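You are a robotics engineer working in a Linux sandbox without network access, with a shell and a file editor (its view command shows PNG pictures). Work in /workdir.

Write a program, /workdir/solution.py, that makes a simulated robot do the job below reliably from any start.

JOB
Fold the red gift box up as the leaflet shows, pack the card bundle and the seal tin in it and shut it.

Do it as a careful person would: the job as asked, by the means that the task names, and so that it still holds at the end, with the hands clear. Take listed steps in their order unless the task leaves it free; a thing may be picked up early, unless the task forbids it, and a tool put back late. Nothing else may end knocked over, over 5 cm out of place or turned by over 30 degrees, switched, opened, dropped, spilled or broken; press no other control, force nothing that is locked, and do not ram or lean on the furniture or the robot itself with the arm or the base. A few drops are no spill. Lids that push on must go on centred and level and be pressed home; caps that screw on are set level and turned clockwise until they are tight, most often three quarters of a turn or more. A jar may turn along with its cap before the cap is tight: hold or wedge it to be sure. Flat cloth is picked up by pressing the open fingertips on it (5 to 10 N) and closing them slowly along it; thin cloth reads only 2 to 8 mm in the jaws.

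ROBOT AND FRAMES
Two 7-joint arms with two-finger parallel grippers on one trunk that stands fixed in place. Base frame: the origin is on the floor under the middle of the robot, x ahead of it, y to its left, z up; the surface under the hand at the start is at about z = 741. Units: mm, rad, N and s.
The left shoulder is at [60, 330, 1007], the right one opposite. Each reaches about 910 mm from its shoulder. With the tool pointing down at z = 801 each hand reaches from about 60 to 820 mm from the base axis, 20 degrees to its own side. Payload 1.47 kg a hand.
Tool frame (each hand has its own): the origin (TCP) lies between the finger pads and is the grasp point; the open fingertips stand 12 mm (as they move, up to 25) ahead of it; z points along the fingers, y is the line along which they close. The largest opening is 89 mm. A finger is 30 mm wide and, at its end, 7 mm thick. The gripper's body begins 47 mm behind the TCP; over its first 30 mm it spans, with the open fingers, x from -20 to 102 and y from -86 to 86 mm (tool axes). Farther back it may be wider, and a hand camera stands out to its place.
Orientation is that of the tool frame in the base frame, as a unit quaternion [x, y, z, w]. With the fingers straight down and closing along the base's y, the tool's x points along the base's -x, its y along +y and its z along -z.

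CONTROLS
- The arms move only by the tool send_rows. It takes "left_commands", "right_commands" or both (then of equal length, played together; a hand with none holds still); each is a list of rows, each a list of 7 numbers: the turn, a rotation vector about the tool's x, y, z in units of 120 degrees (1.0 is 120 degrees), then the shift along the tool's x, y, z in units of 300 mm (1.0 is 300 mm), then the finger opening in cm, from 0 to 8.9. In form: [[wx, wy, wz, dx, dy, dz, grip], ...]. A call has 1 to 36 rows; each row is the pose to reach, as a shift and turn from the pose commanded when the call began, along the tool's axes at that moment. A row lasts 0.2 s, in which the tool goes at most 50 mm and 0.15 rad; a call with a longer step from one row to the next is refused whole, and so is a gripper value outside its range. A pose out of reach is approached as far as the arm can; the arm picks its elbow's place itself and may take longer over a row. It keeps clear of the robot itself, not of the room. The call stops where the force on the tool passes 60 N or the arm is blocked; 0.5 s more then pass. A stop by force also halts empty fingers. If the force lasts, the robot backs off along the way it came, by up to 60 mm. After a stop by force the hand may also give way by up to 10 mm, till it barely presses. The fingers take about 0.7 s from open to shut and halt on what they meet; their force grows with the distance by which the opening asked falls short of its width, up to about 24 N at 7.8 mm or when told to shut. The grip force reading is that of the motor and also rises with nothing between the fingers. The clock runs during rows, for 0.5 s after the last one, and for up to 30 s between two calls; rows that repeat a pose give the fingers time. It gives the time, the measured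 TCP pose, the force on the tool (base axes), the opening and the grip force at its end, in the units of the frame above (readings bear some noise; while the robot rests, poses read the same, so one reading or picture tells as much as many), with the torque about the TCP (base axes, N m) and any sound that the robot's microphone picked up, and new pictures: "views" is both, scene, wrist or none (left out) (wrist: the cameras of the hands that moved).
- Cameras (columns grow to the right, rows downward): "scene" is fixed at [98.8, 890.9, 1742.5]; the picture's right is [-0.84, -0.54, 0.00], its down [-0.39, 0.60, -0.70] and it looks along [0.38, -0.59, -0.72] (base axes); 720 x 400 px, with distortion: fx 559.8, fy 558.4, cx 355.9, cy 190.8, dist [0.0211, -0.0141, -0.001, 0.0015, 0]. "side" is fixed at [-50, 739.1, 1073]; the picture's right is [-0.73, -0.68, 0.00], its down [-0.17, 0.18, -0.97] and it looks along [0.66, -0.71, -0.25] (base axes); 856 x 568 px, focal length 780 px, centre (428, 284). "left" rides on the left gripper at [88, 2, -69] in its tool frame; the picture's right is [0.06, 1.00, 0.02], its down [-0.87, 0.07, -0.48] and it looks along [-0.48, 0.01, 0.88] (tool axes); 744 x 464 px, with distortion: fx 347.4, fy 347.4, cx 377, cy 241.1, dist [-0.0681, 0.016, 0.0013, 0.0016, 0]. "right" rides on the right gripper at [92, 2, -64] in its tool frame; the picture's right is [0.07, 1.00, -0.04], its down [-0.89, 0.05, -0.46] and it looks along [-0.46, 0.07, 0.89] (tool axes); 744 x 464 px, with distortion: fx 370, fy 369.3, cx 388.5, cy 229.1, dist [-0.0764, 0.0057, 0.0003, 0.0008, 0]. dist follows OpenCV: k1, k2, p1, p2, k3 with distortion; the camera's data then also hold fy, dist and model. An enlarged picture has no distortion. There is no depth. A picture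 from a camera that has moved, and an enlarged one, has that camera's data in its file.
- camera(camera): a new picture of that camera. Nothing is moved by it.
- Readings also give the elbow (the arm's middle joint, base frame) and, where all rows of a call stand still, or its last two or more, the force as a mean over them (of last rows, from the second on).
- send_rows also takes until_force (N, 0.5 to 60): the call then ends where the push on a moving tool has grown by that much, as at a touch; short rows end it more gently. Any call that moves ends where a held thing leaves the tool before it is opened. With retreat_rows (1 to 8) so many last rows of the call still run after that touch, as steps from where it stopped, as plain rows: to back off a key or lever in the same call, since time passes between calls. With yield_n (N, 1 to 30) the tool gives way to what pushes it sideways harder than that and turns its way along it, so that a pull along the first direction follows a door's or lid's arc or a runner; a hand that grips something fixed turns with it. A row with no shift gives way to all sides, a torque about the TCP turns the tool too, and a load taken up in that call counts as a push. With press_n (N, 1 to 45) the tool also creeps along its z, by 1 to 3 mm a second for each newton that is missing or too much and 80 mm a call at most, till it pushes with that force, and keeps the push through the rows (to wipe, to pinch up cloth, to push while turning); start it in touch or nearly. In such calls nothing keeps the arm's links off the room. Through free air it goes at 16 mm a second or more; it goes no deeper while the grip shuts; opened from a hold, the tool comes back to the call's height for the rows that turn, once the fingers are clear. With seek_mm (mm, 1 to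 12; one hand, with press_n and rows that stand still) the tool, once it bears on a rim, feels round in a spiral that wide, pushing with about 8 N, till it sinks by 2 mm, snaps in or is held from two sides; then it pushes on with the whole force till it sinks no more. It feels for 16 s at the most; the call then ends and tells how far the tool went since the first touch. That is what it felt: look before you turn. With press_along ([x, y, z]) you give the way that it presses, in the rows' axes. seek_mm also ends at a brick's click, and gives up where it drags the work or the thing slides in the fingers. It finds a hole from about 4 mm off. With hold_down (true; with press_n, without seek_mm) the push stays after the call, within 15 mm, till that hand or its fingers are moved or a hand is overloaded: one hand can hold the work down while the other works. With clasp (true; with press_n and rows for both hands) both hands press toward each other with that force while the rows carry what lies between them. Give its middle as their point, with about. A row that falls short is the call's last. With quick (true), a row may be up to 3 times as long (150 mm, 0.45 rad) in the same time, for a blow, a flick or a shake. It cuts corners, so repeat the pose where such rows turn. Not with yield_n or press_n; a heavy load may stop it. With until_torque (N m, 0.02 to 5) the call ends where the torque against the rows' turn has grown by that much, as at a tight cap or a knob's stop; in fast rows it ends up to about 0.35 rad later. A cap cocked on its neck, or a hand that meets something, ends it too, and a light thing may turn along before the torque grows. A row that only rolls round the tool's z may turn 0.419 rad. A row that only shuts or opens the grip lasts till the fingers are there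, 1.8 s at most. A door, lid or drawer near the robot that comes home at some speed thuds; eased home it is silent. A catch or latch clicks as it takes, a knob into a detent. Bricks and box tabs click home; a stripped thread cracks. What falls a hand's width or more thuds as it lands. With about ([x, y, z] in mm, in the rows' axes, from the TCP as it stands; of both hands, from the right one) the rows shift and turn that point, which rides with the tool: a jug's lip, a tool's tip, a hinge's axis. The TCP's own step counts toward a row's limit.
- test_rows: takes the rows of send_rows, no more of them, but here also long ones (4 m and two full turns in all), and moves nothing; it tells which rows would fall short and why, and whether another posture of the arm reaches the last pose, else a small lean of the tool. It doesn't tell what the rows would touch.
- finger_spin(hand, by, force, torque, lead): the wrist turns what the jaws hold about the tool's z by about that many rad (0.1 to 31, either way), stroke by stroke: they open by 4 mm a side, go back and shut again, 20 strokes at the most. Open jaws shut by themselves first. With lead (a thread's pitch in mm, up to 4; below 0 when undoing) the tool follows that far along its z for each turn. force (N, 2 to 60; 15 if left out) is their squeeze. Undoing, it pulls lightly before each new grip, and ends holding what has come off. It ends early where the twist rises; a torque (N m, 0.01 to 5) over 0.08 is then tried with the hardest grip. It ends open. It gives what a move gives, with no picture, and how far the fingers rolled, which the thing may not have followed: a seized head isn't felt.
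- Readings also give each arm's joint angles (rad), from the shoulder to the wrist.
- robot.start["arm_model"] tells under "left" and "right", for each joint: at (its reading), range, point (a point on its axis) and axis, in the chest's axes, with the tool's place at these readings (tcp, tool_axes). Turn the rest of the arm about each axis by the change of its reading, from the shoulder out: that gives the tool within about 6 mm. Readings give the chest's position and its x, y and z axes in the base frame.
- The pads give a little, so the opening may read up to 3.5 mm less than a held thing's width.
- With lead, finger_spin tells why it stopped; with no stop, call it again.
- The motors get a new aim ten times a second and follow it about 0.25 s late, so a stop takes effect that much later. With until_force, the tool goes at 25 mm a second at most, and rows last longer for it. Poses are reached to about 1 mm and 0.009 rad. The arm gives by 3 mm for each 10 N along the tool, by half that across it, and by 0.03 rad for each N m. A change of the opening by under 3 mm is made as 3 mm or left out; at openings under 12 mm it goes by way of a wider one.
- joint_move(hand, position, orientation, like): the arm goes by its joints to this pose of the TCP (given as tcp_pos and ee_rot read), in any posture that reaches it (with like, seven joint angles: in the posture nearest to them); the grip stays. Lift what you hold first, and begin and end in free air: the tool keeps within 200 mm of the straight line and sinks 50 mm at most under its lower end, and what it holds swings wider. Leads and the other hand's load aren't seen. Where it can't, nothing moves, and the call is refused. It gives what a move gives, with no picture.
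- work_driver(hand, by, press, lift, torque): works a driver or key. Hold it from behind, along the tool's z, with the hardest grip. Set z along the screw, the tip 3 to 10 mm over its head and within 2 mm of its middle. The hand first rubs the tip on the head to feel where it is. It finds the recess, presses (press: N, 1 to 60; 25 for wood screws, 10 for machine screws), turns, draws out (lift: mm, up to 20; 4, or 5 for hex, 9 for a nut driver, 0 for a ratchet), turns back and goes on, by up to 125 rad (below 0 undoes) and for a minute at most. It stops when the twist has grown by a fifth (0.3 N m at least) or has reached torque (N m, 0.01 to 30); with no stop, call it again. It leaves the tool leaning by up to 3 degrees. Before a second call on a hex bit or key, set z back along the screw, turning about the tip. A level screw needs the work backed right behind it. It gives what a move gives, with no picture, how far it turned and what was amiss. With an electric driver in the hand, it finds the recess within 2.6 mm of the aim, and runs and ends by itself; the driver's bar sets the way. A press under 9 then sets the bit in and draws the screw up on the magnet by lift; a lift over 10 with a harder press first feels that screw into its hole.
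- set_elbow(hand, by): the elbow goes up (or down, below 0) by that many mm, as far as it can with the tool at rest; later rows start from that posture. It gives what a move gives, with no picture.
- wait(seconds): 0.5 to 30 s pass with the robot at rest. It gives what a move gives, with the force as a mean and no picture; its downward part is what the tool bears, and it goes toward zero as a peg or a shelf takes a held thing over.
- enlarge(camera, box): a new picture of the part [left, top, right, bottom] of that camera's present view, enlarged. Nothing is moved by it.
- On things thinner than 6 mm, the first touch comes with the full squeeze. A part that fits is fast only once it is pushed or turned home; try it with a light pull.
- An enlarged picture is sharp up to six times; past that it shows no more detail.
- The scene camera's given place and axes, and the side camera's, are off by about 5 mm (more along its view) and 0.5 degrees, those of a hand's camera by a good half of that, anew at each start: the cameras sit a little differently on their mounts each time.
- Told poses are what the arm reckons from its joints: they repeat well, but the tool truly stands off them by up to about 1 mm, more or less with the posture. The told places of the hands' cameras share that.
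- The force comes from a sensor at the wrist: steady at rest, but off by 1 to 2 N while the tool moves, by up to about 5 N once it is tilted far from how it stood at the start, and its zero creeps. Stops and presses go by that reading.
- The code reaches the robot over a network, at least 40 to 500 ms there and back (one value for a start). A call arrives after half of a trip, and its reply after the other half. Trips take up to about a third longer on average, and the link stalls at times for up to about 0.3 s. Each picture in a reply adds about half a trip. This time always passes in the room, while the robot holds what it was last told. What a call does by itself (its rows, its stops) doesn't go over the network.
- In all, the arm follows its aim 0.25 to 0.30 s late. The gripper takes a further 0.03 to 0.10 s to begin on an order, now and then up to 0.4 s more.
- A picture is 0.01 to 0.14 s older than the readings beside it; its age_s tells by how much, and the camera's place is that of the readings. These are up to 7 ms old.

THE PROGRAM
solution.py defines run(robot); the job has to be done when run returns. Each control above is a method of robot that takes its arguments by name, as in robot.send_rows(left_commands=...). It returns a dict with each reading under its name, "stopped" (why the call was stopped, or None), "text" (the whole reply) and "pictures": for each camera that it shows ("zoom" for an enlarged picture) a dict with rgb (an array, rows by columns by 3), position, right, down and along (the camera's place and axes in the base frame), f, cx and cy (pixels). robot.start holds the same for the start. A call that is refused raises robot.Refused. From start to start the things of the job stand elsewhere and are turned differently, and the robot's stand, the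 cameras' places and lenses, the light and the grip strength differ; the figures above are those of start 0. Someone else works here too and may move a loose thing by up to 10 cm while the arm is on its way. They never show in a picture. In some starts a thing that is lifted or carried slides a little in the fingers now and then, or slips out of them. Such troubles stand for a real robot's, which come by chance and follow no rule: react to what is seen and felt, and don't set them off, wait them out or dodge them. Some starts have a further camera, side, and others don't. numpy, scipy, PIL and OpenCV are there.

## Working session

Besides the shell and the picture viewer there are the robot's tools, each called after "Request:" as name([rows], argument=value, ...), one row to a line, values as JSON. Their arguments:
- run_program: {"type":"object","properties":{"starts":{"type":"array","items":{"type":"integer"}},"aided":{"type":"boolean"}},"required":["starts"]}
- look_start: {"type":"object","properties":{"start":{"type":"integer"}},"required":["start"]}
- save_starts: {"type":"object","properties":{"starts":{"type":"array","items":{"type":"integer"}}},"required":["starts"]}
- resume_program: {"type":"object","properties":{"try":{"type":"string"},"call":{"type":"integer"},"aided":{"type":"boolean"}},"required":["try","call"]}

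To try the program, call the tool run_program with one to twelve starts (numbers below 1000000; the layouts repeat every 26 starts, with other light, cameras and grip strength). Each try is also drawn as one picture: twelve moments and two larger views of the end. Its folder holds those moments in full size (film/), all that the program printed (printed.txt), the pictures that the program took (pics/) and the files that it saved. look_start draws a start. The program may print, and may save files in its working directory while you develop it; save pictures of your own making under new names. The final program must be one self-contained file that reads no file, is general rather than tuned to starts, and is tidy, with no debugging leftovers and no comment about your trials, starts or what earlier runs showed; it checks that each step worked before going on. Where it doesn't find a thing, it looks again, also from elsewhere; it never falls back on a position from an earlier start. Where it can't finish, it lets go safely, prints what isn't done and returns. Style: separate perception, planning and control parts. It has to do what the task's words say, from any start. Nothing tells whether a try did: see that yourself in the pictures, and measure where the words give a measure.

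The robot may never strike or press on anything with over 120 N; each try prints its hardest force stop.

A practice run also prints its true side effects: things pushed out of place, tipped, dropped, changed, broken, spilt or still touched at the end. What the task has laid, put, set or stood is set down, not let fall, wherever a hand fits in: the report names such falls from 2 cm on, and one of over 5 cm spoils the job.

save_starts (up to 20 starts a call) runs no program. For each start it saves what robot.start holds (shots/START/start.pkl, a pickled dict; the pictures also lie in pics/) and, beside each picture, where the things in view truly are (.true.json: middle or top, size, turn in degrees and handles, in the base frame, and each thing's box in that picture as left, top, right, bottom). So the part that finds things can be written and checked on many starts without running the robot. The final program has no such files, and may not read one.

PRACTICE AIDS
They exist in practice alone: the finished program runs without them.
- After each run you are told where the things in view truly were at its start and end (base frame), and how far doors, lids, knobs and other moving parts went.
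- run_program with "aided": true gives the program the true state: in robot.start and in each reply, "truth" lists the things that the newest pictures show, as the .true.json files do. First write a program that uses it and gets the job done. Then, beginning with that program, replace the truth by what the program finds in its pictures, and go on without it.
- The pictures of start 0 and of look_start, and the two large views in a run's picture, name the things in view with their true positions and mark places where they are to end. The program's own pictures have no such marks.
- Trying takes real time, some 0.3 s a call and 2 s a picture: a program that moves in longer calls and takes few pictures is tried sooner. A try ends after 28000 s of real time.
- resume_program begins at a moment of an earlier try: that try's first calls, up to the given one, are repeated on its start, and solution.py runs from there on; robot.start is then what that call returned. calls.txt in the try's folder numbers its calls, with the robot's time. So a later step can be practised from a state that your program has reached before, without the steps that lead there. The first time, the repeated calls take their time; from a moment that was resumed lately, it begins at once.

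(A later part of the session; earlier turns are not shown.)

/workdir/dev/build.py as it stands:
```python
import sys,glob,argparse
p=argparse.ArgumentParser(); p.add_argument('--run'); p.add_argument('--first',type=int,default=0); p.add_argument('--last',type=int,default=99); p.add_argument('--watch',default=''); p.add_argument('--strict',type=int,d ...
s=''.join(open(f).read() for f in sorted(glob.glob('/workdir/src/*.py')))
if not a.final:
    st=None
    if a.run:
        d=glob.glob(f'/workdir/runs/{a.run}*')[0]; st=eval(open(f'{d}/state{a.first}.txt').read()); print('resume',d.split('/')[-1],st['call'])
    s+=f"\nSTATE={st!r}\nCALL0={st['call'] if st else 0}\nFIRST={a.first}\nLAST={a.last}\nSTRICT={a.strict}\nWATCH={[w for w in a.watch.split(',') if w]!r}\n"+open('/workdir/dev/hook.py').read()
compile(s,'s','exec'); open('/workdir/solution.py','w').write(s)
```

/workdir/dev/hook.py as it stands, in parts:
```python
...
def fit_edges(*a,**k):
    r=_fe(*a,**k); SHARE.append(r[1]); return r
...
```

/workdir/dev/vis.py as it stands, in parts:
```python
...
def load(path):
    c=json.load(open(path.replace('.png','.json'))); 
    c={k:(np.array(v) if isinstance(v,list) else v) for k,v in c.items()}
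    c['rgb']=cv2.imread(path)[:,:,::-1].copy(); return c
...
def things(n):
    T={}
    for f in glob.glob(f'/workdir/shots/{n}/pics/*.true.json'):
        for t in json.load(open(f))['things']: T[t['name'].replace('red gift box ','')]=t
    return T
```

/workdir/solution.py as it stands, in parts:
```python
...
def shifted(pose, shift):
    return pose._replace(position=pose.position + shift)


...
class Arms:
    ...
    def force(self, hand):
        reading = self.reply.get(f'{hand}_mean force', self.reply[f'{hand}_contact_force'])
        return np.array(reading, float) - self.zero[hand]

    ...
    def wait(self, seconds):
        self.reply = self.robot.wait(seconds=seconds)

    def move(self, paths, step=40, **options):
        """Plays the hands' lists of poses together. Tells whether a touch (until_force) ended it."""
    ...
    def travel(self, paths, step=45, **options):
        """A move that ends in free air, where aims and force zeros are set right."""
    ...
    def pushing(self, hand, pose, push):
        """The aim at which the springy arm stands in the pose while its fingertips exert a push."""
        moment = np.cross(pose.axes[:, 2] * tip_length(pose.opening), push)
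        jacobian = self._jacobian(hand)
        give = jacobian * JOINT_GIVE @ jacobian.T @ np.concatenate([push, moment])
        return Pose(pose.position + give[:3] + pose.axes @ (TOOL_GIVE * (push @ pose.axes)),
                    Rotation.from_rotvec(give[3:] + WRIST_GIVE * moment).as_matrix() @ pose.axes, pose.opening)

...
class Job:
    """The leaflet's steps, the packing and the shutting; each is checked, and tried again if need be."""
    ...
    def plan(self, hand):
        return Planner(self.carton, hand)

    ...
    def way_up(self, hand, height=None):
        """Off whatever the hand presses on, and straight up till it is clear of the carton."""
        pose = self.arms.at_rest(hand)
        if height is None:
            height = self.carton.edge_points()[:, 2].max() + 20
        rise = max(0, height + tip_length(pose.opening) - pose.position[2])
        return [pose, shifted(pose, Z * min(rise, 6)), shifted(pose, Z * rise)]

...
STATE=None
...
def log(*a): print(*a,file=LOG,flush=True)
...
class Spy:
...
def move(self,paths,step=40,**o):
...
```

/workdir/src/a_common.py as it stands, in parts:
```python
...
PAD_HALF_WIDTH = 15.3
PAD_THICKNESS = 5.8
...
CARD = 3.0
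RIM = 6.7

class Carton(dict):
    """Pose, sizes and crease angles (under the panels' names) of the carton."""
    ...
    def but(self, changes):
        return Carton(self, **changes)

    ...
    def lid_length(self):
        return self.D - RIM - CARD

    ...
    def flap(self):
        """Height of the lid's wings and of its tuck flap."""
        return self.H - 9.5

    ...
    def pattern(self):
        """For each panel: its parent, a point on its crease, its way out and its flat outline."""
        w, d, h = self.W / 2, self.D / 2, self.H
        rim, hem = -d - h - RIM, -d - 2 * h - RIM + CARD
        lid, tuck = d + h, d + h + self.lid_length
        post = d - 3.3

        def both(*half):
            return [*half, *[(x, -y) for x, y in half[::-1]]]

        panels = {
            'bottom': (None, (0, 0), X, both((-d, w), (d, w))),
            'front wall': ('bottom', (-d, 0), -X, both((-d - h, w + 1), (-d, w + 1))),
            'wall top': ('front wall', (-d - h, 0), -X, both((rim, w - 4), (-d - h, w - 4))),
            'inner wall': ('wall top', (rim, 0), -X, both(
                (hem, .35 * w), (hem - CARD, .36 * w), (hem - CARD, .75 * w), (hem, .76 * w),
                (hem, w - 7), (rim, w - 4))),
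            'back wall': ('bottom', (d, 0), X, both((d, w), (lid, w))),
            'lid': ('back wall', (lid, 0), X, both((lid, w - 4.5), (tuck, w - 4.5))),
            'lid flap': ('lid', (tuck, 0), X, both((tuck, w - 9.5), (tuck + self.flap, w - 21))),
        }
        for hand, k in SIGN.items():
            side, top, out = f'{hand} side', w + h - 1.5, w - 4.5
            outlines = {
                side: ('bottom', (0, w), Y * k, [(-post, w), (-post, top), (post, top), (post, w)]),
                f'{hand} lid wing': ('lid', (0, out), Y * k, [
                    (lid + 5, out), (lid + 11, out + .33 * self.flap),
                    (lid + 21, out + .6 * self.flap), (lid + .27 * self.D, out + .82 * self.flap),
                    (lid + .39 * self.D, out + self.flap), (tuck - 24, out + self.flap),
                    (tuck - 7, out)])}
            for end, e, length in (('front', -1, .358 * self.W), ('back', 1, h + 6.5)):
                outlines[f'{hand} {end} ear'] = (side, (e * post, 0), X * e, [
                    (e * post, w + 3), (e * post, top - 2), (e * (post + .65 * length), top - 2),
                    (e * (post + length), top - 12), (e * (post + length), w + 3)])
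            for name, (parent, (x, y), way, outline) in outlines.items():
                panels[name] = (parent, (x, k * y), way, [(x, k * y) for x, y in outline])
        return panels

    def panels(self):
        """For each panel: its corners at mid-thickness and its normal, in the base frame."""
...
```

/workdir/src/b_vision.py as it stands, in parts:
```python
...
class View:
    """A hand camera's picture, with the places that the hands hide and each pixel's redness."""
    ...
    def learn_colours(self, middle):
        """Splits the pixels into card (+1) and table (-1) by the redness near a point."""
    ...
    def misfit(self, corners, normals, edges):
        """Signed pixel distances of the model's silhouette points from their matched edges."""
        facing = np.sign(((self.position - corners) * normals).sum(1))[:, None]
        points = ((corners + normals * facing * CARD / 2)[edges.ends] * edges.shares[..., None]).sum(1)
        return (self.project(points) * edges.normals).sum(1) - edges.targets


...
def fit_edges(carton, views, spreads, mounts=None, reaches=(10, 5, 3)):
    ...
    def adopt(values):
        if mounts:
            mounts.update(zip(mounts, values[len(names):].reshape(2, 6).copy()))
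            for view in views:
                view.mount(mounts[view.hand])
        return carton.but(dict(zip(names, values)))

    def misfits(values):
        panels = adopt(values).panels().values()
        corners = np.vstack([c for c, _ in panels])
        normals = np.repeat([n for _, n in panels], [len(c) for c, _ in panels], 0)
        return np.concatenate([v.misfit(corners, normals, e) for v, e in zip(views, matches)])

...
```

```bash
cd /workdir && sed -n '28,55p;90,99p;143,169p' dev/lib1.py; grep -v '^  \. ' runs/030_start12/log.txt | cut -c1-200 | tail -42
```

```text
    def at(s,h,p,g,off=(0,0,0),lean=0,pitch=0,yaw=0):
        T=s.b.B@rot(Z,yaw)@rot(Y,pitch)@rot(X,-SIGN[h]*lean)
        return (s.b.P(p)-T@(np.array(off,float)-Z*tiplen(g)),T@OUT[h],g)
    def tip(s,h):
        p,R=s.A.meas(h); return s.b.B.T@(p+R[:,2]*tiplen(s.A.last[h+'_width'])-s.b.o)
    def F(s,h): return s.b.B.T@s.A.force(h)
    def go(s,tag='',**kw):
        r=s.A.move(**kw)
        DATA.append((tag,dict(s.A.cmd),{k:v for k,v in r.items() if k not in('pictures','truth')})); pickle.dump(DATA,open('data.pkl','wb'))
        extra=[l for l in r['text'].split('\n') if not l.startswith(('left_','right_','clock','chest','left joints','right joints'))]
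        log(tag,*[f"| {h[0]} {s.tip(h)} F{s.F(h)} w{r[h+'_width']}" for h in HANDS],*extra)
        return r
    def one(s,h,path,tag='',**kw): return s.go(tag,**{h:path},**kw)
    def ready(s):
        s.go('ready',**{h:[(np.array([400,SIGN[h]*220,1000.]),rot(Z,SIGN[h]*a)@DOWN,60) for a in (0,90,180,270)] for h in HANDS},turn=0.14)
    def press(s,h,xy,g=60,force=20,z=3,lean=8,above=70,**kw):
        off=(0,SIGN[h]*PX,0)
        p=s.at(h,(xy[0],xy[1]+off[1],z),g,off,lean,**kw)
        to=np.array([60,330*SIGN[h],0])-p[0]; to[2]=0; to/=np.linalg.norm(to)
        s.one(h,[(p[0]+Z*above,p[1],g),(p[0]+Z*10,p[1],g),(p[0]+Z*3,p[1],g),p,(p[0]+(0.35*to-Z)*force/1.7,p[1],g),(None,None,g)],'press',step=30)
        s.held=p
    def up(s,h,z=80,y=None,g=None):
        p,R=s.A.meas(h); g0=s.A.cmd[h][2]
        if abs(s.A.force(h)[2])>4: s.one(h,[(p,R,g0),(p+Z*4,R,g0),(p+Z*8,R,g0)],'off')
        q=p.copy(); q[2]=s.z0+25+z; s.one(h,[(q,R,g0)],'up',step=30)
        if s.A.last['stopped']: s.one(h,[(q,R,g0)],'up',step=30)
        if np.linalg.norm(s.A.meas(h)[0]-s.A.cmd[h][0])>2: s.A.sync(h)
        if y is not None: s.one(h,s.at(h,(0,SIGN[h]*y,z),g0 if g is None else g,lean=8),'up')
    def swing(s,h,x0,e,y,r,push,top):
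        k=SIGN[h]; off=(-e*PY,-k*PX,0); pre=push/1.6
        def arc(a,dy,z=0): c,n=cs(a); return s.at(h,(x0+e*(r*c+n),k*(y+dy),1.1+r*n-c+z),0,off)
        s.one(h,[arc(0,8,z) for z in (70,10,3,0)],'down')
        s.one(h,[arc(0,-pre)]*2,'pre',step=2); a0=0
        for a in (3,20,50,top):
            s.one(h,[arc(t,-pre) for t in np.linspace(a0,a,8)]+[(None,None,0)],f'a{a}')
            f=s.F(h)[1]*k; a0=a
            pre+=np.clip((push-f)/1.8,-2,3)
        s.one(h,[arc(t,-pre) for t in np.linspace(top,top*.55,6)]+[arc(top*.55,10)],'rel')
    def pusher(s,h,hinge,yaw):
        k=SIGN[h]; hinge=np.array(hinge,float); out=rot(Z,yaw)@(k*Y); off=(0,-k*PX,0)
        return out,lambda u,z: s.at(h,hinge+out*u+Z*z,0,off,yaw=yaw)
    def prise(s,h,hinge,r0,top,yaw=0,push=11):
        out,P=s.pusher(h,hinge,yaw)
        to=P(r0,0)[0]-[60,330*SIGN[h],0]; to[2]=0; dz=-0.45*push*(s.b.B@out)@to/np.linalg.norm(to) if yaw else 0
        def arc(a,pre):
            c,n=cs(a); return P(r0*c+n-pre*(1-a/100),1.6+r0*n-c+dz*(pre>0))
        for attempt in range(3):
            pre=push/1.4
            s.one(h,[P(r0+7,z) for z in (60,10,3,1.1)],'down')
            s.one(h,[P(r0,1.0)]+[P(r0-pre,1.0+dz)]*2,'pre',step=3)
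            pre+=np.clip((push-s.F(h)@out)/1.3,-4,4)
            s.one(h,[P(r0-pre,0.8+dz)]+[arc(a*top,pre) for a in (.05,.1,.2,.3,.45,.6,.8,1,1)],'lift')
            f=s.F(h)@out
            s.one(h,[arc(top*.6,pre*.7),arc(top*.4,0),arc(top*.4,-9)],'rel',step=12)
            if f>2: return
        assert False
    def fold(s,h,hinge,r0,top,hold,yaw=0,lap=9,pre=4):
        out,P=s.pusher(h,hinge,yaw); r=r0-lap
        def edge(a): c,n=cs(a); return P(r0*c+1.5*n-pre,max(1.1,1.5+r0*n-lap))
        def face(a,r): c,n=cs(a); return P(r*c-n,1.5+r*n-.5*c)
        a0=np.degrees(lap/r0)*.6
        s.one(h,[P(r0+7,5),P(r0+7,1.1)]+[edge(a) for a in np.linspace(a0,85,12)]+[face(a,r) for a in np.linspace(95,top,int(top-95)//12+2)]+[face(top,r)],'over')
        s.A.last=s.robot.wait(seconds=hold); log('held',s.F(h))
        s.look('over',np.array(hinge)+Z*30,refit=False)
        s.one(h,[face(a,r) for a in np.linspace(top,top*.4,7)]+[face(top*.4,r0+25)],'rel')
== 0 finding the blank call 0 t 0.0 real 0
  > 15 feel+3 r[0.3 0.5 7.2] F[ 0.  -0.1 -0.1] w0
  > 16 feel+3 r[0.5 0.6 2.9] F[ 0.2 -0.1  0. ] w0
  > 17 feel+3 r[1.2 0.6 2.7] F[-1.2 -0.5  7. ] w0
  i card bundle (array([504.9, 218. , 755.6]), 116, 53.0, 1.3) ([505.0, 219.0, 747.0], 116.0, 52.0)
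  i seal tin None ([523.0, -220.0, 747.0], -116.0, 49.0)
  i seal tin (array([ 521.4, -220. ,  755.6]), -2, 48.5, 1.06) ([523.0, -220.0, 747.0], -116.0, 49.0)
 S 20 share 1.00 box[496.  -59.5  16.5] err[-0.   0.5 -0.5]
  dims [151.9 125.4  44.8 738.6] [149.0, 124.0, 3.0] [739.0, 742.0] [-1.4 -0.2  5.4  0.2  0.  -0.2] [ 1.8  0.5 -4.6  0.1 -0.1 -0.1]
== 1 squaring the blank call 20 t 27.6 real 33
  > 24 slide_blank+14 l[ 14.4 157.8   3.5] F[-0.8 -2.3  8.3] w0 r[-40.7 -30.3   3. ] F[ 1.8 -1.1  6.8] w0
 S 27 share 0.99 box[466.7  -4.4   3.7] err[ 0.7  0.6 -0.3]
== 2 the left side call 27 t 38.8 real 49
  > 30 hold+6 r[ -0.  -33.4   6.4] F[-1.8 -0.1 24.7] w0
  > 32 feel+3 l[  0.6 141.3   0.4] F[-3.7  1.3  9.3] w0
  > 33 lift_by_edge+10 l[  0.5 132.2   1.6] F[-1.   7.7  0.4] w0
  > 34 lift_by_edge+18 l[  0.2 116.1  34.6] F[-0.2 -0.5  0. ] w0
  > 35 lift_by_edge+20 l[  0.2 141.3  16.6] F[-0.3 -0.5  0.4] w0
  > 36 lift_by_edge+10 l[  0.5 131.1   2.3] F[-0.6  6.7  0.2] w0
  > 37 lift_by_edge+18 l[ -0.3 113.6  34.7] F[-0.6 -0.4  0.3] w0
  > 38 lift_by_edge+20 l[ -0.  141.4  16.3] F[-0.2  0.1  0. ] w0
  > 39 lift_by_edge+10 l[  0.6 130.1   3. ] F[-0.7  7.2  0.2] w0
  > 40 lift_by_edge+18 l[  0.6 112.3  34.8] F[-0.2  0.3 -0.1] w0
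  > 41 lift_by_edge+20 l[  0.2 141.8  16.1] F[-0.3  0.   0.2] w0
  > 42 lift_by_edge+10 l[  0.5 129.    3. ] F[-0.1  7.3  0. ] w0
  > 43 lift_by_edge+18 l[  0.4 110.3  34.6] F[-0.7  0.2  0.3] w0
  > 44 lift_by_edge+20 l[  0.4 141.6  16.7] F[-0.4 -0.3  0. ] w0
 FAILURE the edge slips off the fingertip
 EXC RuntimeError('failure')
```

```bash
cd /workdir && sed -n '86,89p;100,136p' dev/lib1.py | cut -c1-220; cat dev/e4.py dev/e5.py | cut -c1-220 | head -70
```

```text
    def side(s,h,top=150,hold=8):
        b=s.b; k=SIGN[h]
        s.lift(h,(0,k*b.W/2,0),k*Y,b.H-1.5,12)
        s.over(h,(0,k*b.W/2,0),k*Y,b.H-1.5,top,hold)
    def front(s,h):
        b=s.b; y=SIGN[h]*48; x0=-b.D/2; H=b.H
        s.swing(h,x0,-1,b.W/2-6.4,2*H-12,7,92); T=s.look('swung',refit=False)
        assert T['front wall']['now']>25
        s.up(OTHER[h],20); s.press(OTHER[h],(x0+H+85,-y),40,20,above=20); s.look('held')
        g=44; off=(g/2+PY,0,0)
        def P(x,z): return s.at(h,(x,y,z),g,off)
        r=2*H+6
        path=[s.at(h,(x0-150,y*2.2,60),g),P(x0-118,35)]+[P(x0-r*cs(a)[0]-9.5,r*cs(a)[1]-11) for a in range(25,86,10)]
        s.one(h,path+[path[-1]],'raise'); s.look('raise',refit=False)
        path=[]
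        for a in range(95,181,10):
            c,n=cs(a); e=1.5+max(0,7.4*n+8*c)
            path.append(P(x0-38*c-e*n,H+6+38*n-e*c))
        s.one(h,path+[path[-1]],'roll'); T=s.look('roll',refit=False)
        assert T['inner wall']['now']+T['wall top']['now']>45
        def Q(h,z,xo,xi): return s.at(h,(x0+(xo+xi)/2,SIGN[h]*48,z),max(0,xi-xo))
        t=s.tip(h); r=np.hypot(t[0]+g/2+PY-x0,t[2]-H-1.5)-14.5; log('r',r)
        path=[]
        for a in range(0,61,5):
            c,n=cs(a)
            path.append(Q(h,H+1.5-r*n+1.5*c-3.5*c,np.interp(a,[20,35],[-8,-1.5]),6.7+r*c+1.5*n))
        s.one(h,path[:7]+[path[6]],'arc30'); s.look('arc30',refit=False)
        s.one(h,path[7:]+[path[-1]],'arc'); s.look('arc',refit=False)
        o=OTHER[h]
        s.one(h,[(*s.A.meas(h),s.A.cmd[h][2])],'relax')
        s.up(o,H+12); s.look('free',refit=False)
        s.one(o,[Q(o,H+12,-15,50)]*2+[Q(o,6,-15,50)]*2,'straddle',step=15)
        s.one(o,[Q(o,6,-5,40),Q(o,6,-2,34),Q(o,6,-2,30),Q(o,6,-2,30),Q(o,6,-2,30)],'30'); s.look('30',refit=False)
        z=s.tip(h)[2]
        s.one(h,[Q(h,z,-4,28),Q(h,z,-6,34),Q(h,z,-8,42),Q(h,z,-8,42),Q(h,6,-8,42),Q(h,6,-8,42),Q(h,6,-2,34),Q(h,6,-2,30)],'free')
        s.go('both',**{k:[Q(k,z,-1.5,g) for z,g in ((6,26),(6,22),(6.5,18),(7,14),(7,14))] for k in HANDS}); s.look('14',refit=False)
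        s.go('pinch',**{k:[Q(k,8,3.3,3.3)]*4 for k in HANDS}); s.look('pinch',refit=False)
        s.go('seat',**{k:[Q(k,4,3.3,3.3)]*2 for k in HANDS}); s.look('seat',refit=False)
        s.go('open',**{k:[Q(k,7,-12,18)]*4+[Q(k,70,-12,18)] for k in HANDS})
    def ear(s,h,e,top=150):
        b=s.b; k=SIGN[h]; g=0; x0=e*(b.D/2-3.3); r=36
def run(robot):
    J=Job(robot); b=J.b; A=J.A
    J.ready()
    J.press('right',(20,0),80,16,lean=0)
    p,R,g=A.cmd['right']; o=np.array([450,30,b.o[2]]); T=b.B.T
    m=A.meas('right')[0]
    J.one('right',(o+T@(m-b.o)+p-m,T@R,g),'slide',step=6,turn=0.03)
    J.up('right'); J.look('slid')
    for h in HANDS:
        o=OTHER[h]
        J.up(h,y=150,g=0)
        J.press(o,(0,-SIGN[h]*48),60,28)
        J.side(h,hold=10 if h=='left' else 30); J.look('side')
    for h in HANDS[::-1]:
        o=OTHER[h]
        if h=='left':
            J.up(h,y=150,g=0); J.press(o,(10,-SIGN[h]*48),60,28)
        J.ear(h,-1,145); J.look('ear')
    J.front('left'); J.look('front')
    for h in HANDS:
        o=OTHER[h]
        if h=='right':
            J.up(h,y=150,g=0); J.press(o,(-10,-SIGN[h]*48),40,12)
        J.ear(h,1,150); J.look('ear')
    J.up('left')
def run(robot):
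    J=Job(robot,(48,741)); b=J.b; A=J.A
    J.front('left'); T=J.look('front')
    assert T['front wall']['now']>80
    for h in HANDS:
        o=OTHER[h]
        J.up(h,y=150,g=0); J.press(o,(-10,-SIGN[h]*48),40,12)
        J.ear(h,1,157); J.look('ear')
    J.up('left')
```

```bash
cd /workdir && cat dev/tv.py | head -50; ls runs/030_start2 | tr '\n' ' '; grep -h dims runs/030*/log.txt; python -c "
import json
for t in json.load(open('shots/12/pics/000_scene.true.json')) if False else []: print(t)
"; ls shots/12 shots/12/pics 2>/dev/null| tr '\n' ' '; sed -n 1,20p dev/vis.py
```

```text
import sys,os,pickle,time; sys.path.insert(0,'/workdir/dev')
from vis import things
for f in ('a_common','b_vision'): exec(open(f'/workdir/src/{f}.py').read())
np.set_printoptions(precision=1,suppress=True,linewidth=200)
def overlay(v,c):
    i=np.uint8(v.rgb[:,:,::-1]).copy(); i[v.clear<.5]=i[v.clear<.5]//2+np.uint8([60,0,0])
    for o in v.outlines(c): cv2.polylines(i,[np.int32((o-.5)*16)],True,(0,255,0),1,cv2.LINE_AA,4)
    return i
def montage(ims,n,w=1488):
    h=int(w/n*ims[0].shape[0]/ims[0].shape[1]); ims=[cv2.resize(i,(w//n,h),interpolation=cv2.INTER_AREA) for i in ims]
    while len(ims)%n: ims.append(ims[0]*0)
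    cv2.imwrite('/tmp/m.png',np.vstack([np.hstack(ims[k:k+n]) for k in range(0,len(ims),n)]))
if __name__=='__main__':
  ims=[]; R=[]
  for n in sorted(map(int,os.listdir('shots')),key=lambda n:(n%26,n)):
    S=pickle.load(open(f'shots/{n}/start.pkl','rb')); b=things(n)['red gift box']; t=time.time()
    V=[View(S,h) for h in HANDS]; c=find_blank(V)
    if c is None: print(n,'none'); continue
    M={h:np.zeros(6) for h in HANDS}; z=c.z; c['z']=b['foot_top_z'][0]
    c,sh=fit_edges(c,V,dict(x=30,y=30,yaw=10,**{k:10 for k in SIZES}),M)
    print(n,np.array([c.x-b['centre'][0],c.y-b['centre'][1],z-c.z,c.yaw-b['yaw']-90,c.W-b['size'][0],c.D-b['size'][1]]),np.array([c[k] for k in SIZES]),round(sh,2),round(time.time()-t,1))
    R.append([c[k] for k in SIZES])
    if n in(7,12): ims+=[overlay(v,c) for v in V]
  montage(ims,2); np.save('/tmp/R.npy',R)
c003.pkl c004.pkl c006.pkl c007.pkl c009.pkl c010.pkl c012.pkl c013.pkl c019.pkl c020.pkl c022.pkl c026.pkl c027.pkl c029.pkl c033.pkl c034.pkl c036.pkl c040.pkl c041.pkl c043.pkl c060.pkl c061.pkl calls.txt film film.png log.txt pics printed.txt solution.py state1.txt state2.txt   dims [151.9 125.4  44.8 738.6] [149.0, 124.0, 3.0] [739.0, 742.0] [-1.4 -0.2  5.4  0.2  0.  -0.2] [ 1.8  0.5 -4.6  0.1 -0.1 -0.1]
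  dims [165.5 127.1  44.3 731.2] [163.0, 126.0, 3.0] [732.0, 735.0] [-4.5 -0.3 -3.3  0.1 -0.1 -0.2] [ 1.9 -2.4  1.6  0.1 -0.2  0.1]
  dims [160.3 131.3  50.6 732.3] [157.0, 130.0, 3.0] [733.0, 736.0] [-1.2  0.1 -2.7 -0.1 -0.2  0. ] [-0.7  0.4  6.  -0.2 -0.1  0.2]
shots/12: pics start.pkl  shots/12/pics: 000_left.json 000_left.png 000_left.true.json 000_right.json 000_right.png 000_right.true.json 000_scene.json 000_scene.png 000_scene.true.json 000_side.json 000_side.png 000_side.true.json import json,numpy as np,cv2,glob
def load(path):
    c=json.load(open(path.replace('.png','.json'))); 
    c={k:(np.array(v) if isinstance(v,list) else v) for k,v in c.items()}
    c['rgb']=cv2.imread(path)[:,:,::-1].copy(); return c
def project(c,P):
    d=np.asarray(P,float)-c['position']; z=d@c['along']; x=d@c['right']/z; y=d@c['down']/z
    if c.get('dist') is not None:
        k1,k2,p1,p2,k3=c['dist']; r=x*x+y*y; g=1+k1*r+k2*r*r+k3*r**3
        x,y=x*g+2*p1*x*y+p2*(r+2*x*x),y*g+p1*(r+2*y*y)+2*p2*x*y
    return np.stack([c['cx']+c['f']*x,c['cy']+c.get('fy',c['f'])*y],-1)
def rect(c,o,ex,ey,xr,yr,s):
    xs=np.arange(xr[0],xr[1],1/s); ys=np.arange(yr[1],yr[0],-1/s)
    P=o+xs[None,:,None]*ex+ys[:,None,None]*ey
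    uv=project(c,P).astype(np.float32)
    return cv2.remap(c['rgb'],uv[...,0]-0.5,uv[...,1]-0.5,cv2.INTER_CUBIC)
def things(n):
    T={}
    for f in glob.glob(f'/workdir/shots/{n}/pics/*.true.json'):
        for t in json.load(open(f))['things']: T[t['name'].replace('red gift box ','')]=t
```

```bash
cd /workdir && cat > dev/dims.py <<'EOF'
import sys,os,pickle,glob; sys.path.insert(0,'/workdir/dev')
src=''.join(open(f'/workdir/src/{f}.py').read() for f in ('a_common','b_vision'))
src=src.replace("w + h - 1.5, w - 4.5","w + h + self.get('S',0), w - self.get('G',4.5)").replace("(lid, w - 4.5), (tuck, w - 4.5)","(lid, w - self.get('G',4.5)), (tuck, w - self.get('G',4.5))")
src=src.replace("w + 1)","w + self.get('F',0))").replace("(hem, w - 7), (rim, w - 4)","(hem, w - self.get('I1',7)), (rim, w - self.get('I2',4))").replace("w - 9.5","w - self.get('T1',9.5)").replace("w - 21","w - self.get('T2',21)")
src=src.replace("return self.H - 9.5","return self.H - self.get('FL',9.5)").replace("out + self.flap","out + self.H - self.get('WG',9.5)").replace("self.D - RIM - CARD","self.D - self.get('LL',9.7)")
src=src.replace("- edges.targets","- edges.targets + BL[0]").replace("        panels = adopt(values).panels().values()","        BL[0]=adopt(values).get('B',0); panels = adopt(values).panels().values()").replace("top - 2)","top - self.get('E',2))").replace("-d - 2 * h - RIM + CARD","-d - 2 * h - RIM + self.get('HM',3)")
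BL=[0]; exec(src); np.set_printoptions(precision=1,suppress=True,linewidth=200)
for run,W,D in (('030_start12',149,124),('030_start2',163,126),('030_start55',157,130)):
    fs=sorted(glob.glob(f'runs/{run}/c*.pkl'))[:10]; V=[]
    _,c,M=pickle.load(open(fs[-1],'rb')); c=Carton(c)
    for f in fs:
        q,_,_=pickle.load(open(f,'rb')); h,=q['pictures']; q['pictures'][h]['rgb']=cv2.imdecode(q['pictures'][h]['rgb'],1); v=View(q,h); v.learn_colours(c.origin); V.append(v)
    ex=dict(S=0,G=3.5,F=2,I1=6,I2=3,T1=8,T2=20,FL=9.5,WG=9.5,LL=9,E=2,HM=3)
    for B in (1e-3,1):
        c2,sh=fit_edges(c.but(dict(W=W,D=D,B=0,**ex)),V,dict(x=30,y=30,yaw=10,H=5,B=B,**{k:4 for k in ex}),M,(5,3,3))
        print(run,round(sh,2),{k:round(float(c2[k]),1) for k in ['H','B',*ex]})
    c2,sh=fit_edges(c.but(dict(B=0,S=-1.5,F=1)),V,dict(x=30,y=30,yaw=10,H=5,B=1,W=9,D=9),M,(5,3,3)); print('   ',round(sh,2),{k:round(float(c2[k]),1) for k in 'WDHB'})
EOF
python dev/dims.py
```

```text
030_start12 1.0 {'H': 47.1, 'B': 0.0, 'S': -2.4, 'G': 3.3, 'F': 2.0, 'I1': 5.4, 'I2': 2.9, 'T1': 9.2, 'T2': 20.4, 'FL': 12.1, 'WG': 11.5, 'LL': 8.4, 'E': 1.9, 'HM': 8.5}
030_start12 1.0 {'H': 46.4, 'B': 0.4, 'S': -2.2, 'G': 4.0, 'F': 2.0, 'I1': 6.0, 'I2': 3.4, 'T1': 9.6, 'T2': 20.8, 'FL': 11.6, 'WG': 10.6, 'LL': 8.3, 'E': 1.8, 'HM': 7.2}
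    1.0 {'W': 151.5, 'D': 125.2, 'H': 44.8, 'B': 0.1}
030_start2 1.0 {'H': 46.6, 'B': -0.0, 'S': -2.6, 'G': 3.3, 'F': 2.0, 'I1': 5.6, 'I2': 2.9, 'T1': 9.1, 'T2': 20.5, 'FL': 12.3, 'WG': 11.7, 'LL': 8.6, 'E': 1.9, 'HM': 8.7}
030_start2 1.0 {'H': 46.7, 'B': -0.0, 'S': -2.6, 'G': 3.2, 'F': 2.0, 'I1': 5.5, 'I2': 2.8, 'T1': 9.1, 'T2': 20.5, 'FL': 12.3, 'WG': 11.8, 'LL': 8.6, 'E': 1.9, 'HM': 8.8}
    1.0 {'W': 165.8, 'D': 127.2, 'H': 44.3, 'B': -0.1}
030_start55 1.0 {'H': 53.4, 'B': 0.0, 'S': -2.8, 'G': 3.7, 'F': 2.0, 'I1': 5.3, 'I2': 2.8, 'T1': 9.1, 'T2': 20.7, 'FL': 12.3, 'WG': 11.7, 'LL': 9.0, 'E': 1.8, 'HM': 10.1}
030_start55 1.0 {'H': 53.0, 'B': 0.2, 'S': -2.6, 'G': 4.0, 'F': 2.0, 'I1': 5.5, 'I2': 3.0, 'T1': 9.3, 'T2': 20.9, 'FL': 12.0, 'WG': 11.1, 'LL': 8.9, 'E': 1.8, 'HM': 9.2}
    1.0 {'W': 160.1, 'D': 131.2, 'H': 50.6, 'B': 0.0}
```

```bash
cd /workdir && python -c "
import sys; sys.path.insert(0,'dev')
from vis import things
T=things(12)
for k in ('red gift box','front wall','lid'): print(k,T[k])
print(list(T))
"
```

```text
red gift box {'name': 'red gift box', 'centre': [495.0, -60.0, 740.0], 'size': [149.0, 124.0, 3.0], 'yaw': -73.0, 'tilt': 0, 'foot_top_z': [739.0, 742.0], 'box': [24, 14, 253, 191]}
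front wall {'name': 'red gift box front wall', 'centre': [414.0, -84.0, 740.0], 'moves': 'turns', 'axis': [-0.29, 0.96, 0.0], 'pivot': [435.0, -78.0, 740.0], 'now': -0.0, 'shut_open': [90.0, 0.0], 'box': [-24, -25, 183, 70]}Traceback (most recent call last):
  File "<string>", line 5, in <module>
    for k in ('red gift box','front wall','lid'): print(k,T[k])
                                                          ~^^^
KeyError: 'lid'
```

```bash
cd /workdir && python -c "
import sys,os; sys.path.insert(0,'dev')
import numpy as np
from vis import things
np.set_printoptions(precision=1,suppress=True,linewidth=200)
R=[]
for n in range(13):
    T={}
    for m in (n,n+26,n+52):
        if os.path.exists(f'shots/{m}'): T.update(things(m))
    b=T['red gift box']; W,D=b['size'][:2]; a=np.array(T['front wall']['axis'][:2]); 
    ex=np.array(T['lid flap']['pivot'][:2])-T['inner wall']['pivot'][:2]; ex/=np.linalg.norm(ex); ey=np.array([-ex[1],ex[0]])
    P=lambda k,f='pivot': (np.array(T[k][f][:2])-b['centre'][:2])@np.array([ex,ey]).T
    lid=[k for k in T if 'lid' in k and 'wing' not in k and 'flap' not in k]
    if n==0: print(list(T))
    H=P('front wall')[0]-P('wall top')[0]
    R.append([H,-P('front wall')[0]-D/2,P('back wall')[0]-D/2,P('wall top')[0]-P('inner wall')[0],2*(P('inner wall')[0]-P('inner wall','centre')[0])-H,2*(P('back wall','centre')[0]-P('back wall')[0])-H,P('lid flap')[0]-D/2-H-D,2*(P('lid flap','centre')[0]-P('lid flap')[0])-H,(P('left side')[1]-P('right side')[1]-W)/2,P('left side','centre')[1]-P('right side','centre')[1]-W-H,(P('left lid wing')[1]-P('right lid wing')[1]-W)/2,P('left lid wing','centre')[1]-P('right lid wing','centre')[1]-P('left lid wing')[1]+P('right lid wing')[1]-H])
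    print(n,W,D,np.array(R[-1]))
print('H fw bw rim inner back lid tuck sidecrease side wingcrease wing'); print(np.mean(R,0))
"
```

```text
Traceback (most recent call last):
  File "<string>", line 12, in <module>
    ex=np.array(T['lid flap']['pivot'][:2])-T['inner wall']['pivot'][:2]; ex/=np.linalg.norm(ex); ey=np.array([-ex[1],ex[0]])
                ~^^^^^^^^^^^^
KeyError: 'lid flap'
```

```bash
cd /workdir && cat > dev/tg.py <<'EOF'
import sys,os; sys.path.insert(0,'dev')
import numpy as np
from vis import things
np.set_printoptions(precision=1,suppress=True,linewidth=200)
R=[]
for n in range(13):
    T={}
    for m in (n,n+26,n+52):
        if os.path.exists(f'shots/{m}'): T.update(things(m))
    b=T['red gift box']; W,D=b['size'][:2]; a=np.array(T['front wall']['axis'][:2]); ey=a/np.linalg.norm(a); ex=np.array([ey[1],-ey[0]])
    P=lambda k,f='pivot': (np.array(T[k][f][:2])-b['centre'][:2])@np.array([ex,ey]).T if k in T else np.full(2,np.nan)
    if n==0: print(list(T))
    H=P('front wall')[0]-P('wall top')[0]
    R.append([H,P('lid')[0]-D/2-H,-P('front wall')[0]-D/2,P('back wall')[0]-D/2,P('wall top')[0]-P('inner wall')[0],2*(P('inner wall')[0]-P('inner wall','centre')[0])-H,2*(P('back wall','centre')[0]-P('back wall')[0])-H,P('lid flap')[0]-D/2-H-D,2*(P('lid flap','centre')[0]-P('lid flap')[0])-H,(P('left side')[1]-P('right side')[1]-W)/2,P('left side','centre')[1]-P('right side','centre')[1]-W-H,(P('left lid wing')[1]-P('right lid wing')[1]-W)/2,P('left lid wing','centre')[1]-P('right lid wing','centre')[1]-P('left lid wing')[1]+P('right lid wing')[1]-H])
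    print(n,W,D,np.array(R[-1]))
print('H lidcrease fw bw rim inner back lid tuck sidecrease side wingcrease wing'); print(np.nanmean(R,0))
EOF
python dev/tg.py
```

```text
['red gift box', 'card bundle', 'inside', 'seal tin', 'right side', 'right back ear', 'right front ear', 'right lid wing', 'left front ear', 'back wall', 'left side', 'front wall', 'wall top', 'lid', 'left back ear', 'inner wall']
0 176.0 140.0 [48.1 -0.4 -0.4  0.2  6.6 -0.   0.6  nan  nan -0.2 -0.2  nan  nan]
1 177.0 117.0 [ 44.6   1.   -0.3   0.7   7.3  -1.   -1.    nan   nan  -0.2   0.9  -4.8 -11.1]
2 163.0 126.0 [43.8  0.6 -0.1  0.6  6.4 -0.   0.  -9.4 -8.5 -0.2 -0.4  nan  nan]
3 157.0 130.0 [51.  -0.1 -0.1 -0.1  6.7 -2.6  0.9  nan  nan  0.2 -0.4  nan  nan]
4 176.0 133.0 [ 48.1   nan  -0.4  -0.3   7.1  -2.1  -0.1   nan   nan   0.7   1.3  -3.8 -14. ]
5 177.0 128.0 [ 51.2   0.3   0.3   0.2   7.1  -1.    1.2   nan   nan  -0.1   0.7  -4.2 -14. ]
6 170.0 132.0 [43.7 -0.1  0.1 -0.1  7.1 -1.   1.   nan  nan -0.2  0.7  nan  nan]
7 167.0 130.0 [50.   0.2  0.2 -0.2  7.3 -0.6  1.3  nan  nan  0.2  0.4  nan  nan]
8 158.0 124.0 [ 45.    nan   0.    1.    6.    1.   -1.    nan   nan   0.    0.1  -4.5 -13. ]
9 173.0 125.0 [ 49.   -0.5  -0.5   0.5   7.   -1.   -1.    nan   nan   0.5   0.1  -4.5 -13. ]
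10 151.0 130.0 [47.4  0.5  0.1  0.5  7.3 -0.6  0.6  nan  nan  0.4  0.5  nan  nan]
11 162.0 132.0 [ 42.8   1.3   0.3   0.3   7.3  -0.    2.   -8.4  -8.2   0.6   1.2  -4.5 -10.2]
12 149.0 124.0 [ 43.7   0.9   0.6  -0.3   7.3   0.6   1.9  -9.2  -8.2   0.2   1.6  -4.6 -10.2]
H lidcrease fw bw rim inner back lid tuck sidecrease side wingcrease wing
[ 46.8   0.3  -0.    0.2   6.9  -0.6   0.5  -9.   -8.3   0.1   0.5  -4.4 -12.2]
```

```bash
cd /workdir && sed -i "s/for run,W,D in (('030_start12',149,124),('030_start2',163,126),('030_start55',157,130))/for run,W,D,H in (('030_start12',149,124,44.2),('030_start2',163,126,44.1),('030_start55',157,130,50.8))/; s/for B in (1e-3,1):/for B in (1e-3,):/; s/dict(W=W,D=D,B=0,\*\*ex)),V,dict(x=30,y=30,yaw=10,H=5,B=B/dict(W=W,D=D,H=H,B=0,**ex)),V,dict(x=30,y=30,yaw=10,B=B/; s/E=2,HM=3)/E=2,HM=3,FE=0,BE=6.5,EG=3,PO=3.3)/" dev/dims.py && sed -i 's/^BL=\[0\]/src=src.replace(".358 * self.W",".358 * self.W+self.get(\\"FE\\",0)").replace("h + 6.5","h + self.get(\\"BE\\",6.5)").replace("w + 3)","w + self.get(\\"EG\\",3))").replace("d - 3.3","d - self.get(\\"PO\\",3.3)"); BL=[0]/' dev/dims.py && python dev/dims.py
```

```text
030_start12 1.0 {'H': 44.2, 'B': 0.0, 'S': 0.5, 'G': 3.7, 'F': 2.0, 'I1': 5.4, 'I2': 2.6, 'T1': 9.3, 'T2': 20.4, 'FL': 9.4, 'WG': 8.3, 'LL': 7.3, 'E': 1.9, 'HM': 0.7, 'FE': 1.5, 'BE': 6.7, 'EG': 3.0, 'PO': 2.4}
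    1.0 {'W': 151.5, 'D': 125.2, 'H': 44.8, 'B': 0.1}
030_start2 1.0 {'H': 44.1, 'B': -0.0, 'S': -0.1, 'G': 3.8, 'F': 2.0, 'I1': 5.5, 'I2': 2.7, 'T1': 9.2, 'T2': 20.5, 'FL': 10.0, 'WG': 8.7, 'LL': 7.3, 'E': 1.9, 'HM': 2.4, 'FE': 1.1, 'BE': 7.4, 'EG': 3.0, 'PO': 2.9}
    1.0 {'W': 165.8, 'D': 127.2, 'H': 44.3, 'B': -0.1}
030_start55 1.0 {'H': 50.8, 'B': 0.0, 'S': -0.2, 'G': 3.7, 'F': 2.0, 'I1': 5.3, 'I2': 2.5, 'T1': 9.1, 'T2': 20.7, 'FL': 9.8, 'WG': 9.0, 'LL': 8.7, 'E': 1.9, 'HM': 2.4, 'FE': 1.4, 'BE': 5.4, 'EG': 3.8, 'PO': 1.9}
    1.0 {'W': 160.1, 'D': 131.2, 'H': 50.6, 'B': 0.0}
```

```bash
cd /workdir && for r in 2 55; do sed -n '/== 1/,/== 2/p' runs/030_start$r/log.txt | grep -v '^  \. ' | cut -c1-170; grep '^ S' runs/030_start$r/log.txt | sed -n '1p;$p'; done; sed -n 20,28p runs/030_start2/calls.txt | cut -c1-200
```

```text
== 1 squaring the blank call 20 t 29.7 real 33
  > 24 slide_blank+14 l[112.4 147.9   3.2] F[-4.  -2.3  8.7] w0 r[-36.   -0.4   3.5] F[ 3.1 -2.1  7.2] w0
 S 27 share 1.00 box[474.7 -13.   19.9] err[-0.3 -1.  -0.1]
 RETRY squaring the blank
  > 31 slide_blank+14 l[ 27.1 114.5   3.2] F[-3.1 -1.4  8. ] w0 r[-39.3 -84.2   3.1] F[ 3.8 -0.8  7.1] w0
 S 34 share 1.00 box[467.5  -3.3   8.1] err[-0.5 -0.3  0.1]
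 RETRY squaring the blank
  > 38 slide_blank+14 l[  9.3 107.    3.3] F[-3.6 -1.   7.5] w0 r[ -16.2 -100.7    3.3] F[ 3.3 -0.4  6. ] w0
 S 41 share 1.00 box[466.3  -1.4   3.8] err[-0.7 -0.4 -0.2]
== 2 the left side call 41 t 68.5 real 90
 S 20 share 1.00 box[489.5 -80.6  45.5] err[ 0.5 -0.6  0.5]
 S 61 share 0.91 box[467.2  -3.2   3.7] err[-0.8 -1.2 -0.3] ls=85(84) lfe=-9(0) lbe=-9(0)
== 1 squaring the blank call 21 t 33.0 real 35
  > 25 slide_blank+14 l[-56.2  43.2   3.2] F[3.4 1.  6.1] w0 r[  41.7 -142.2    3.1] F[-1.8  2.3  8. ] w0
 S 28 share 0.93 box[553.3   6.2  -8.1] err[ 0.3  1.2 -0.1]
 RETRY squaring the blank
  > 32 slide_blank+14 l[-18.1  98.3   3.3] F[3.  0.  4.7] w0 r[   8.8 -109.8    3.1] F[-2.5  1.   6.9] w0
 S 35 share 1.00 box[548.8   1.8  -2.7] err[-0.2  0.8  0.3]
== 2 the left side call 35 t 54.4 real 66
 S 21 share 1.00 box[578.9  41.8 -28.5] err[-0.1  0.8 -0.5]
 S 52 share 0.89 box[549.5   0.1  -2.9] err[-0.5  1.1  0.1] ls=84(82) lfe=-5(0) lbe=-5(0)
20 30.6 s camera
21 33.2 s send_rows
22 33.6 s camera
23 35.3 s send_rows
24 41.4 s send_rows
25 44.2 s send_rows
26 44.5 s camera
27 45.1 s camera
28 47.9 s send_rows
```

```bash
cd /workdir && python - <<'EOF'
import re
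p='src/a_common.py'; s=open(p).read()
s=s.replace("RIM = 6.7","RIM = 6.9").replace("return self.D - RIM - CARD","return self.D - 3 * CARD").replace("return self.H - 9.5","return self.H - 8.3")
s=s.replace("-d - 2 * h - RIM + CARD","-d - 2 * h - RIM + 2.3").replace("post = d - 3.3","post = d - CARD")
s=s.replace("(rim, w - 4), (-d - h, w - 4)","(rim, w - 2.6), (-d - h, w - 2.6)").replace("(hem, w - 7), (rim, w - 4)","(hem, w - 5.4), (rim, w - 2.6)").replace("(-d - h, w + 1), (-d, w + 1)","(-d - h, w + 1.5), (-d, w + 1.5)")
s=s.replace("w - 9.5","w - 9.2").replace("w - 21","w - 20.5").replace("w + h - 1.5, w - 4.5","w + h, w - 4.5").replace(".358 *",".364 *")
open(p,'w').write(s)
EOF
cat > dev/x1.py <<'EOF'

def run(robot):
    global SPY
    SPY=s=Spy(robot); J=s.job=Job(s); J.carton=Carton(STATE['carton']); arms=J.arms
    P,Q=J.plan('left'),J.plan('right')
    hp=Q.at((0,60,3),50,lean=0)
    arms.travel({'right':[shifted(hp,Z*100),shifted(hp,Z*8)],'left':[P.at((0,110,100))]})
    arms.move({'right':[hp,arms.pushing('right',hp,-Z*30)]},step=10)
    for tag,kw in (('shut',{}),('open',dict(opening=50)),('lean',dict(spot=(0,PAD_HALF_WIDTH),lean=15)),('pitch',dict(spot=(-PAD_THICKNESS,0),pitch=-15))):
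        at=lambda y,z=3: P.at((0,y,z),**kw)
        arms.travel({'left':[at(105,30),at(105,8)]})
        arms.move({'left':[at(105),arms.pushing('left',at(105),-Z*8)]},step=5)
        for y in (90,75):
            arms.move({'left':[arms.pushing('left',at(y),-Z*8)]},step=3); f=arms.force('left'); log(tag,f,round(np.hypot(*f[:2])/f[2],2),arms.force('right'))
        arms.wait(2); f=arms.force('left'); log(tag,'wait',round(np.hypot(*f[:2])/f[2],2))
        arms.travel({'left':J.way_up('left')})
EOF
python dev/build.py --run 030_start2 --first 2 && cat dev/x1.py >> solution.py
```

```text
resume 030_start2 41
```

Request:
resume_program(try="030_start2", call=41, aided=true)

```text
start 2: the program ran to its end; ended at 121 s after 26 calls; force stops 0; side effects: gift box is still touched; picture: runs/031_start2/film.png
truly, at the start (base frame, mm): red gift box middle [489.0, -80.0, 733.0], turned -44.0 degrees; card bundle middle [466.0, 249.0, 740.0], turned -122.0 degrees; red gift box inside top [491.0, -78.0, 735.0], turned -44.0 degrees; seal tin middle [559.0, -235.0, 741.0], turned -93.0 degrees; red gift box inner wall middle [394.0, -176.0, 733.0], turned to 0.0 degrees (shut 90.0, open 0.0); red gift box wall top middle [412.0, -158.0, 733.0], turned to -0.0 degrees (shut 90.0, open 0.0); red gift box front wall middle [430.0, -140.0, 733.0], turned to -0.0 degrees (shut 90.0, open 0.0); red gift box right front ear middle [501.0, -215.0, 733.0], turned to -0.0 degrees (shut 90.0, open 0.0); red gift box left front ear middle [353.0, -70.0, 733.0], turned to -0.0 degrees (shut 90.0, open 0.0); red gift box right side middle [563.0, -152.0, 733.0], turned to 0.0 degrees (shut 90.0, open 0.0); red gift box left back ear middle [475.0,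 53.0, 733.0], turned to 0.0 degrees (shut 90.0, open 0.0); red gift box left lid wing middle [541.0, 105.0, 733.0], turned to 0.0 degrees (shut 90.0, open 0.0); red gift box left side middle [416.0, -7.0, 733.0], turned to 0.0 degrees (shut 90.0, open 0.0); red gift box back wall middle [549.0, -19.0, 733.0], turned to -0.0 degrees (shut 90.0, open 0.0); red gift box right back ear middle [622.0, -92.0, 733.0], turned to 0.0 degrees (shut 90.0, open 0.0); red gift box lid middle [605.0, 38.0, 733.0], turned to -0.0 degrees (shut 90.0, open 0.0)
truly, at the end (base frame, mm): red gift box middle [467.0, -2.0, 733.0], turned -86.0 degrees; card bundle middle [466.0, 249.0, 740.0], turned -122.0 degrees; red gift box inside top [468.0, -1.0, 735.0], turned -86.0 degrees; seal tin middle [559.0, -235.0, 741.0], turned -93.0 degrees; red gift box right side middle [473.0, -105.0, 733.0], turned to 0.0 degrees (shut 90.0, open 0.0); red gift box left side middle [460.0, 102.0, 733.0], turned to 0.0 degrees (shut 90.0, open 0.0); red gift box right back ear middle [557.0, -99.0, 733.0], turned to 0.1 degrees (shut 90.0, open 0.0); red gift box left back ear middle [545.0, 107.0, 733.0], turned to 0.1 degrees (shut 90.0, open 0.0); red gift box right front ear middle [384.0, -110.0, 733.0], turned to 0.0 degrees (shut 90.0, open 0.0); red gift box left front ear middle [372.0, 96.0, 733.0], turned to 0.1 degrees (shut 90.0, open 0.0); red gift box front wall middle [382.0, -7.0, 733.0], turned to 0.0 degrees (shut 90.0, open 0.0); red gift box back wall middle [552.0, 4.0, 733.0], turned to 0.0 degrees (shut 90.0, open 0.0); red gift box wall top middle [356.0, -8.0, 733.0], turned to -0.0 degrees (shut 90.0, open 0.0); red gift box inner wall middle [332.0, -10.0, 733.0],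 turned to -0.0 degrees (shut 90.0, open 0.0); red gift box right lid wing middle [640.0, -84.0, 733.0], turned to 0.0 degrees (shut 90.0, open 0.0); red gift box left lid wing middle [628.0, 101.0, 733.0], turned to 0.0 degrees (shut 90.0, open 0.0)
truly, parts that move: red gift box inner wall turns from 90 (shut) to 0 (open) degrees: 0 at the start, 0 to 0 on the way, -0 at the end; red gift box wall top turns from 90 (shut) to 0 (open) degrees: -0 at the start, -0 to -0 on the way, -0 at the end; red gift box front wall turns from 90 (shut) to 0 (open) degrees: -0 at the start, -0 to -0 on the way, 0 at the end; red gift box right front ear turns from 90 (shut) to 0 (open) degrees: -0 at the start, -0 to -0 on the way, 0 at the end; red gift box left front ear turns from 90 (shut) to 0 (open) degrees: -0 at the start, -0 to 0.1 on the way, 0.1 at the end; red gift box right side turns from 90 (shut) to 0 (open) degrees: 0 at the start, 0 to 0 on the way, 0 at the end; red gift box left back ear turns from 90 (shut) to 0 (open) degrees: 0 at the start, 0 to 0.1 on the way, 0.1 at the end; red gift box left lid wing turns from 90 (shut) to 0 (open) degrees: 0 at the start, 0 to 0 on the way, 0 at the end
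```

```bash
cd /workdir && grep -v '^  [.>] ' runs/031_start2/log.txt | cut -c1-170
```

```text
shut [-0.6  5.6  9.4] 0.6 [ 1.3  0.  25.8]
shut [0.2 4.7 8.5] 0.55 [ 1.1  0.  25.7]
shut wait 0.52
open [-1.5  5.4  8.8] 0.64 [ 1.2 -0.1 25.9]
open [0.  4.6 7.7] 0.6 [ 1.  -0.2 25.9]
open wait 0.58
lean [-0.7  7.2 10.6] 0.68 [ 0.9 -0.3 25.7]
lean [-2.3  9.4 10.5] 0.92 [ 0.9 -0.4 25.8]
lean wait 0.93
pitch [-1.1  6.6  8.2] 0.82 [ 0.9 -0.5 25.8]
pitch [-1.   4.1  7.5] 0.56 [ 0.9 -0.7 26. ]
pitch wait 0.55
```

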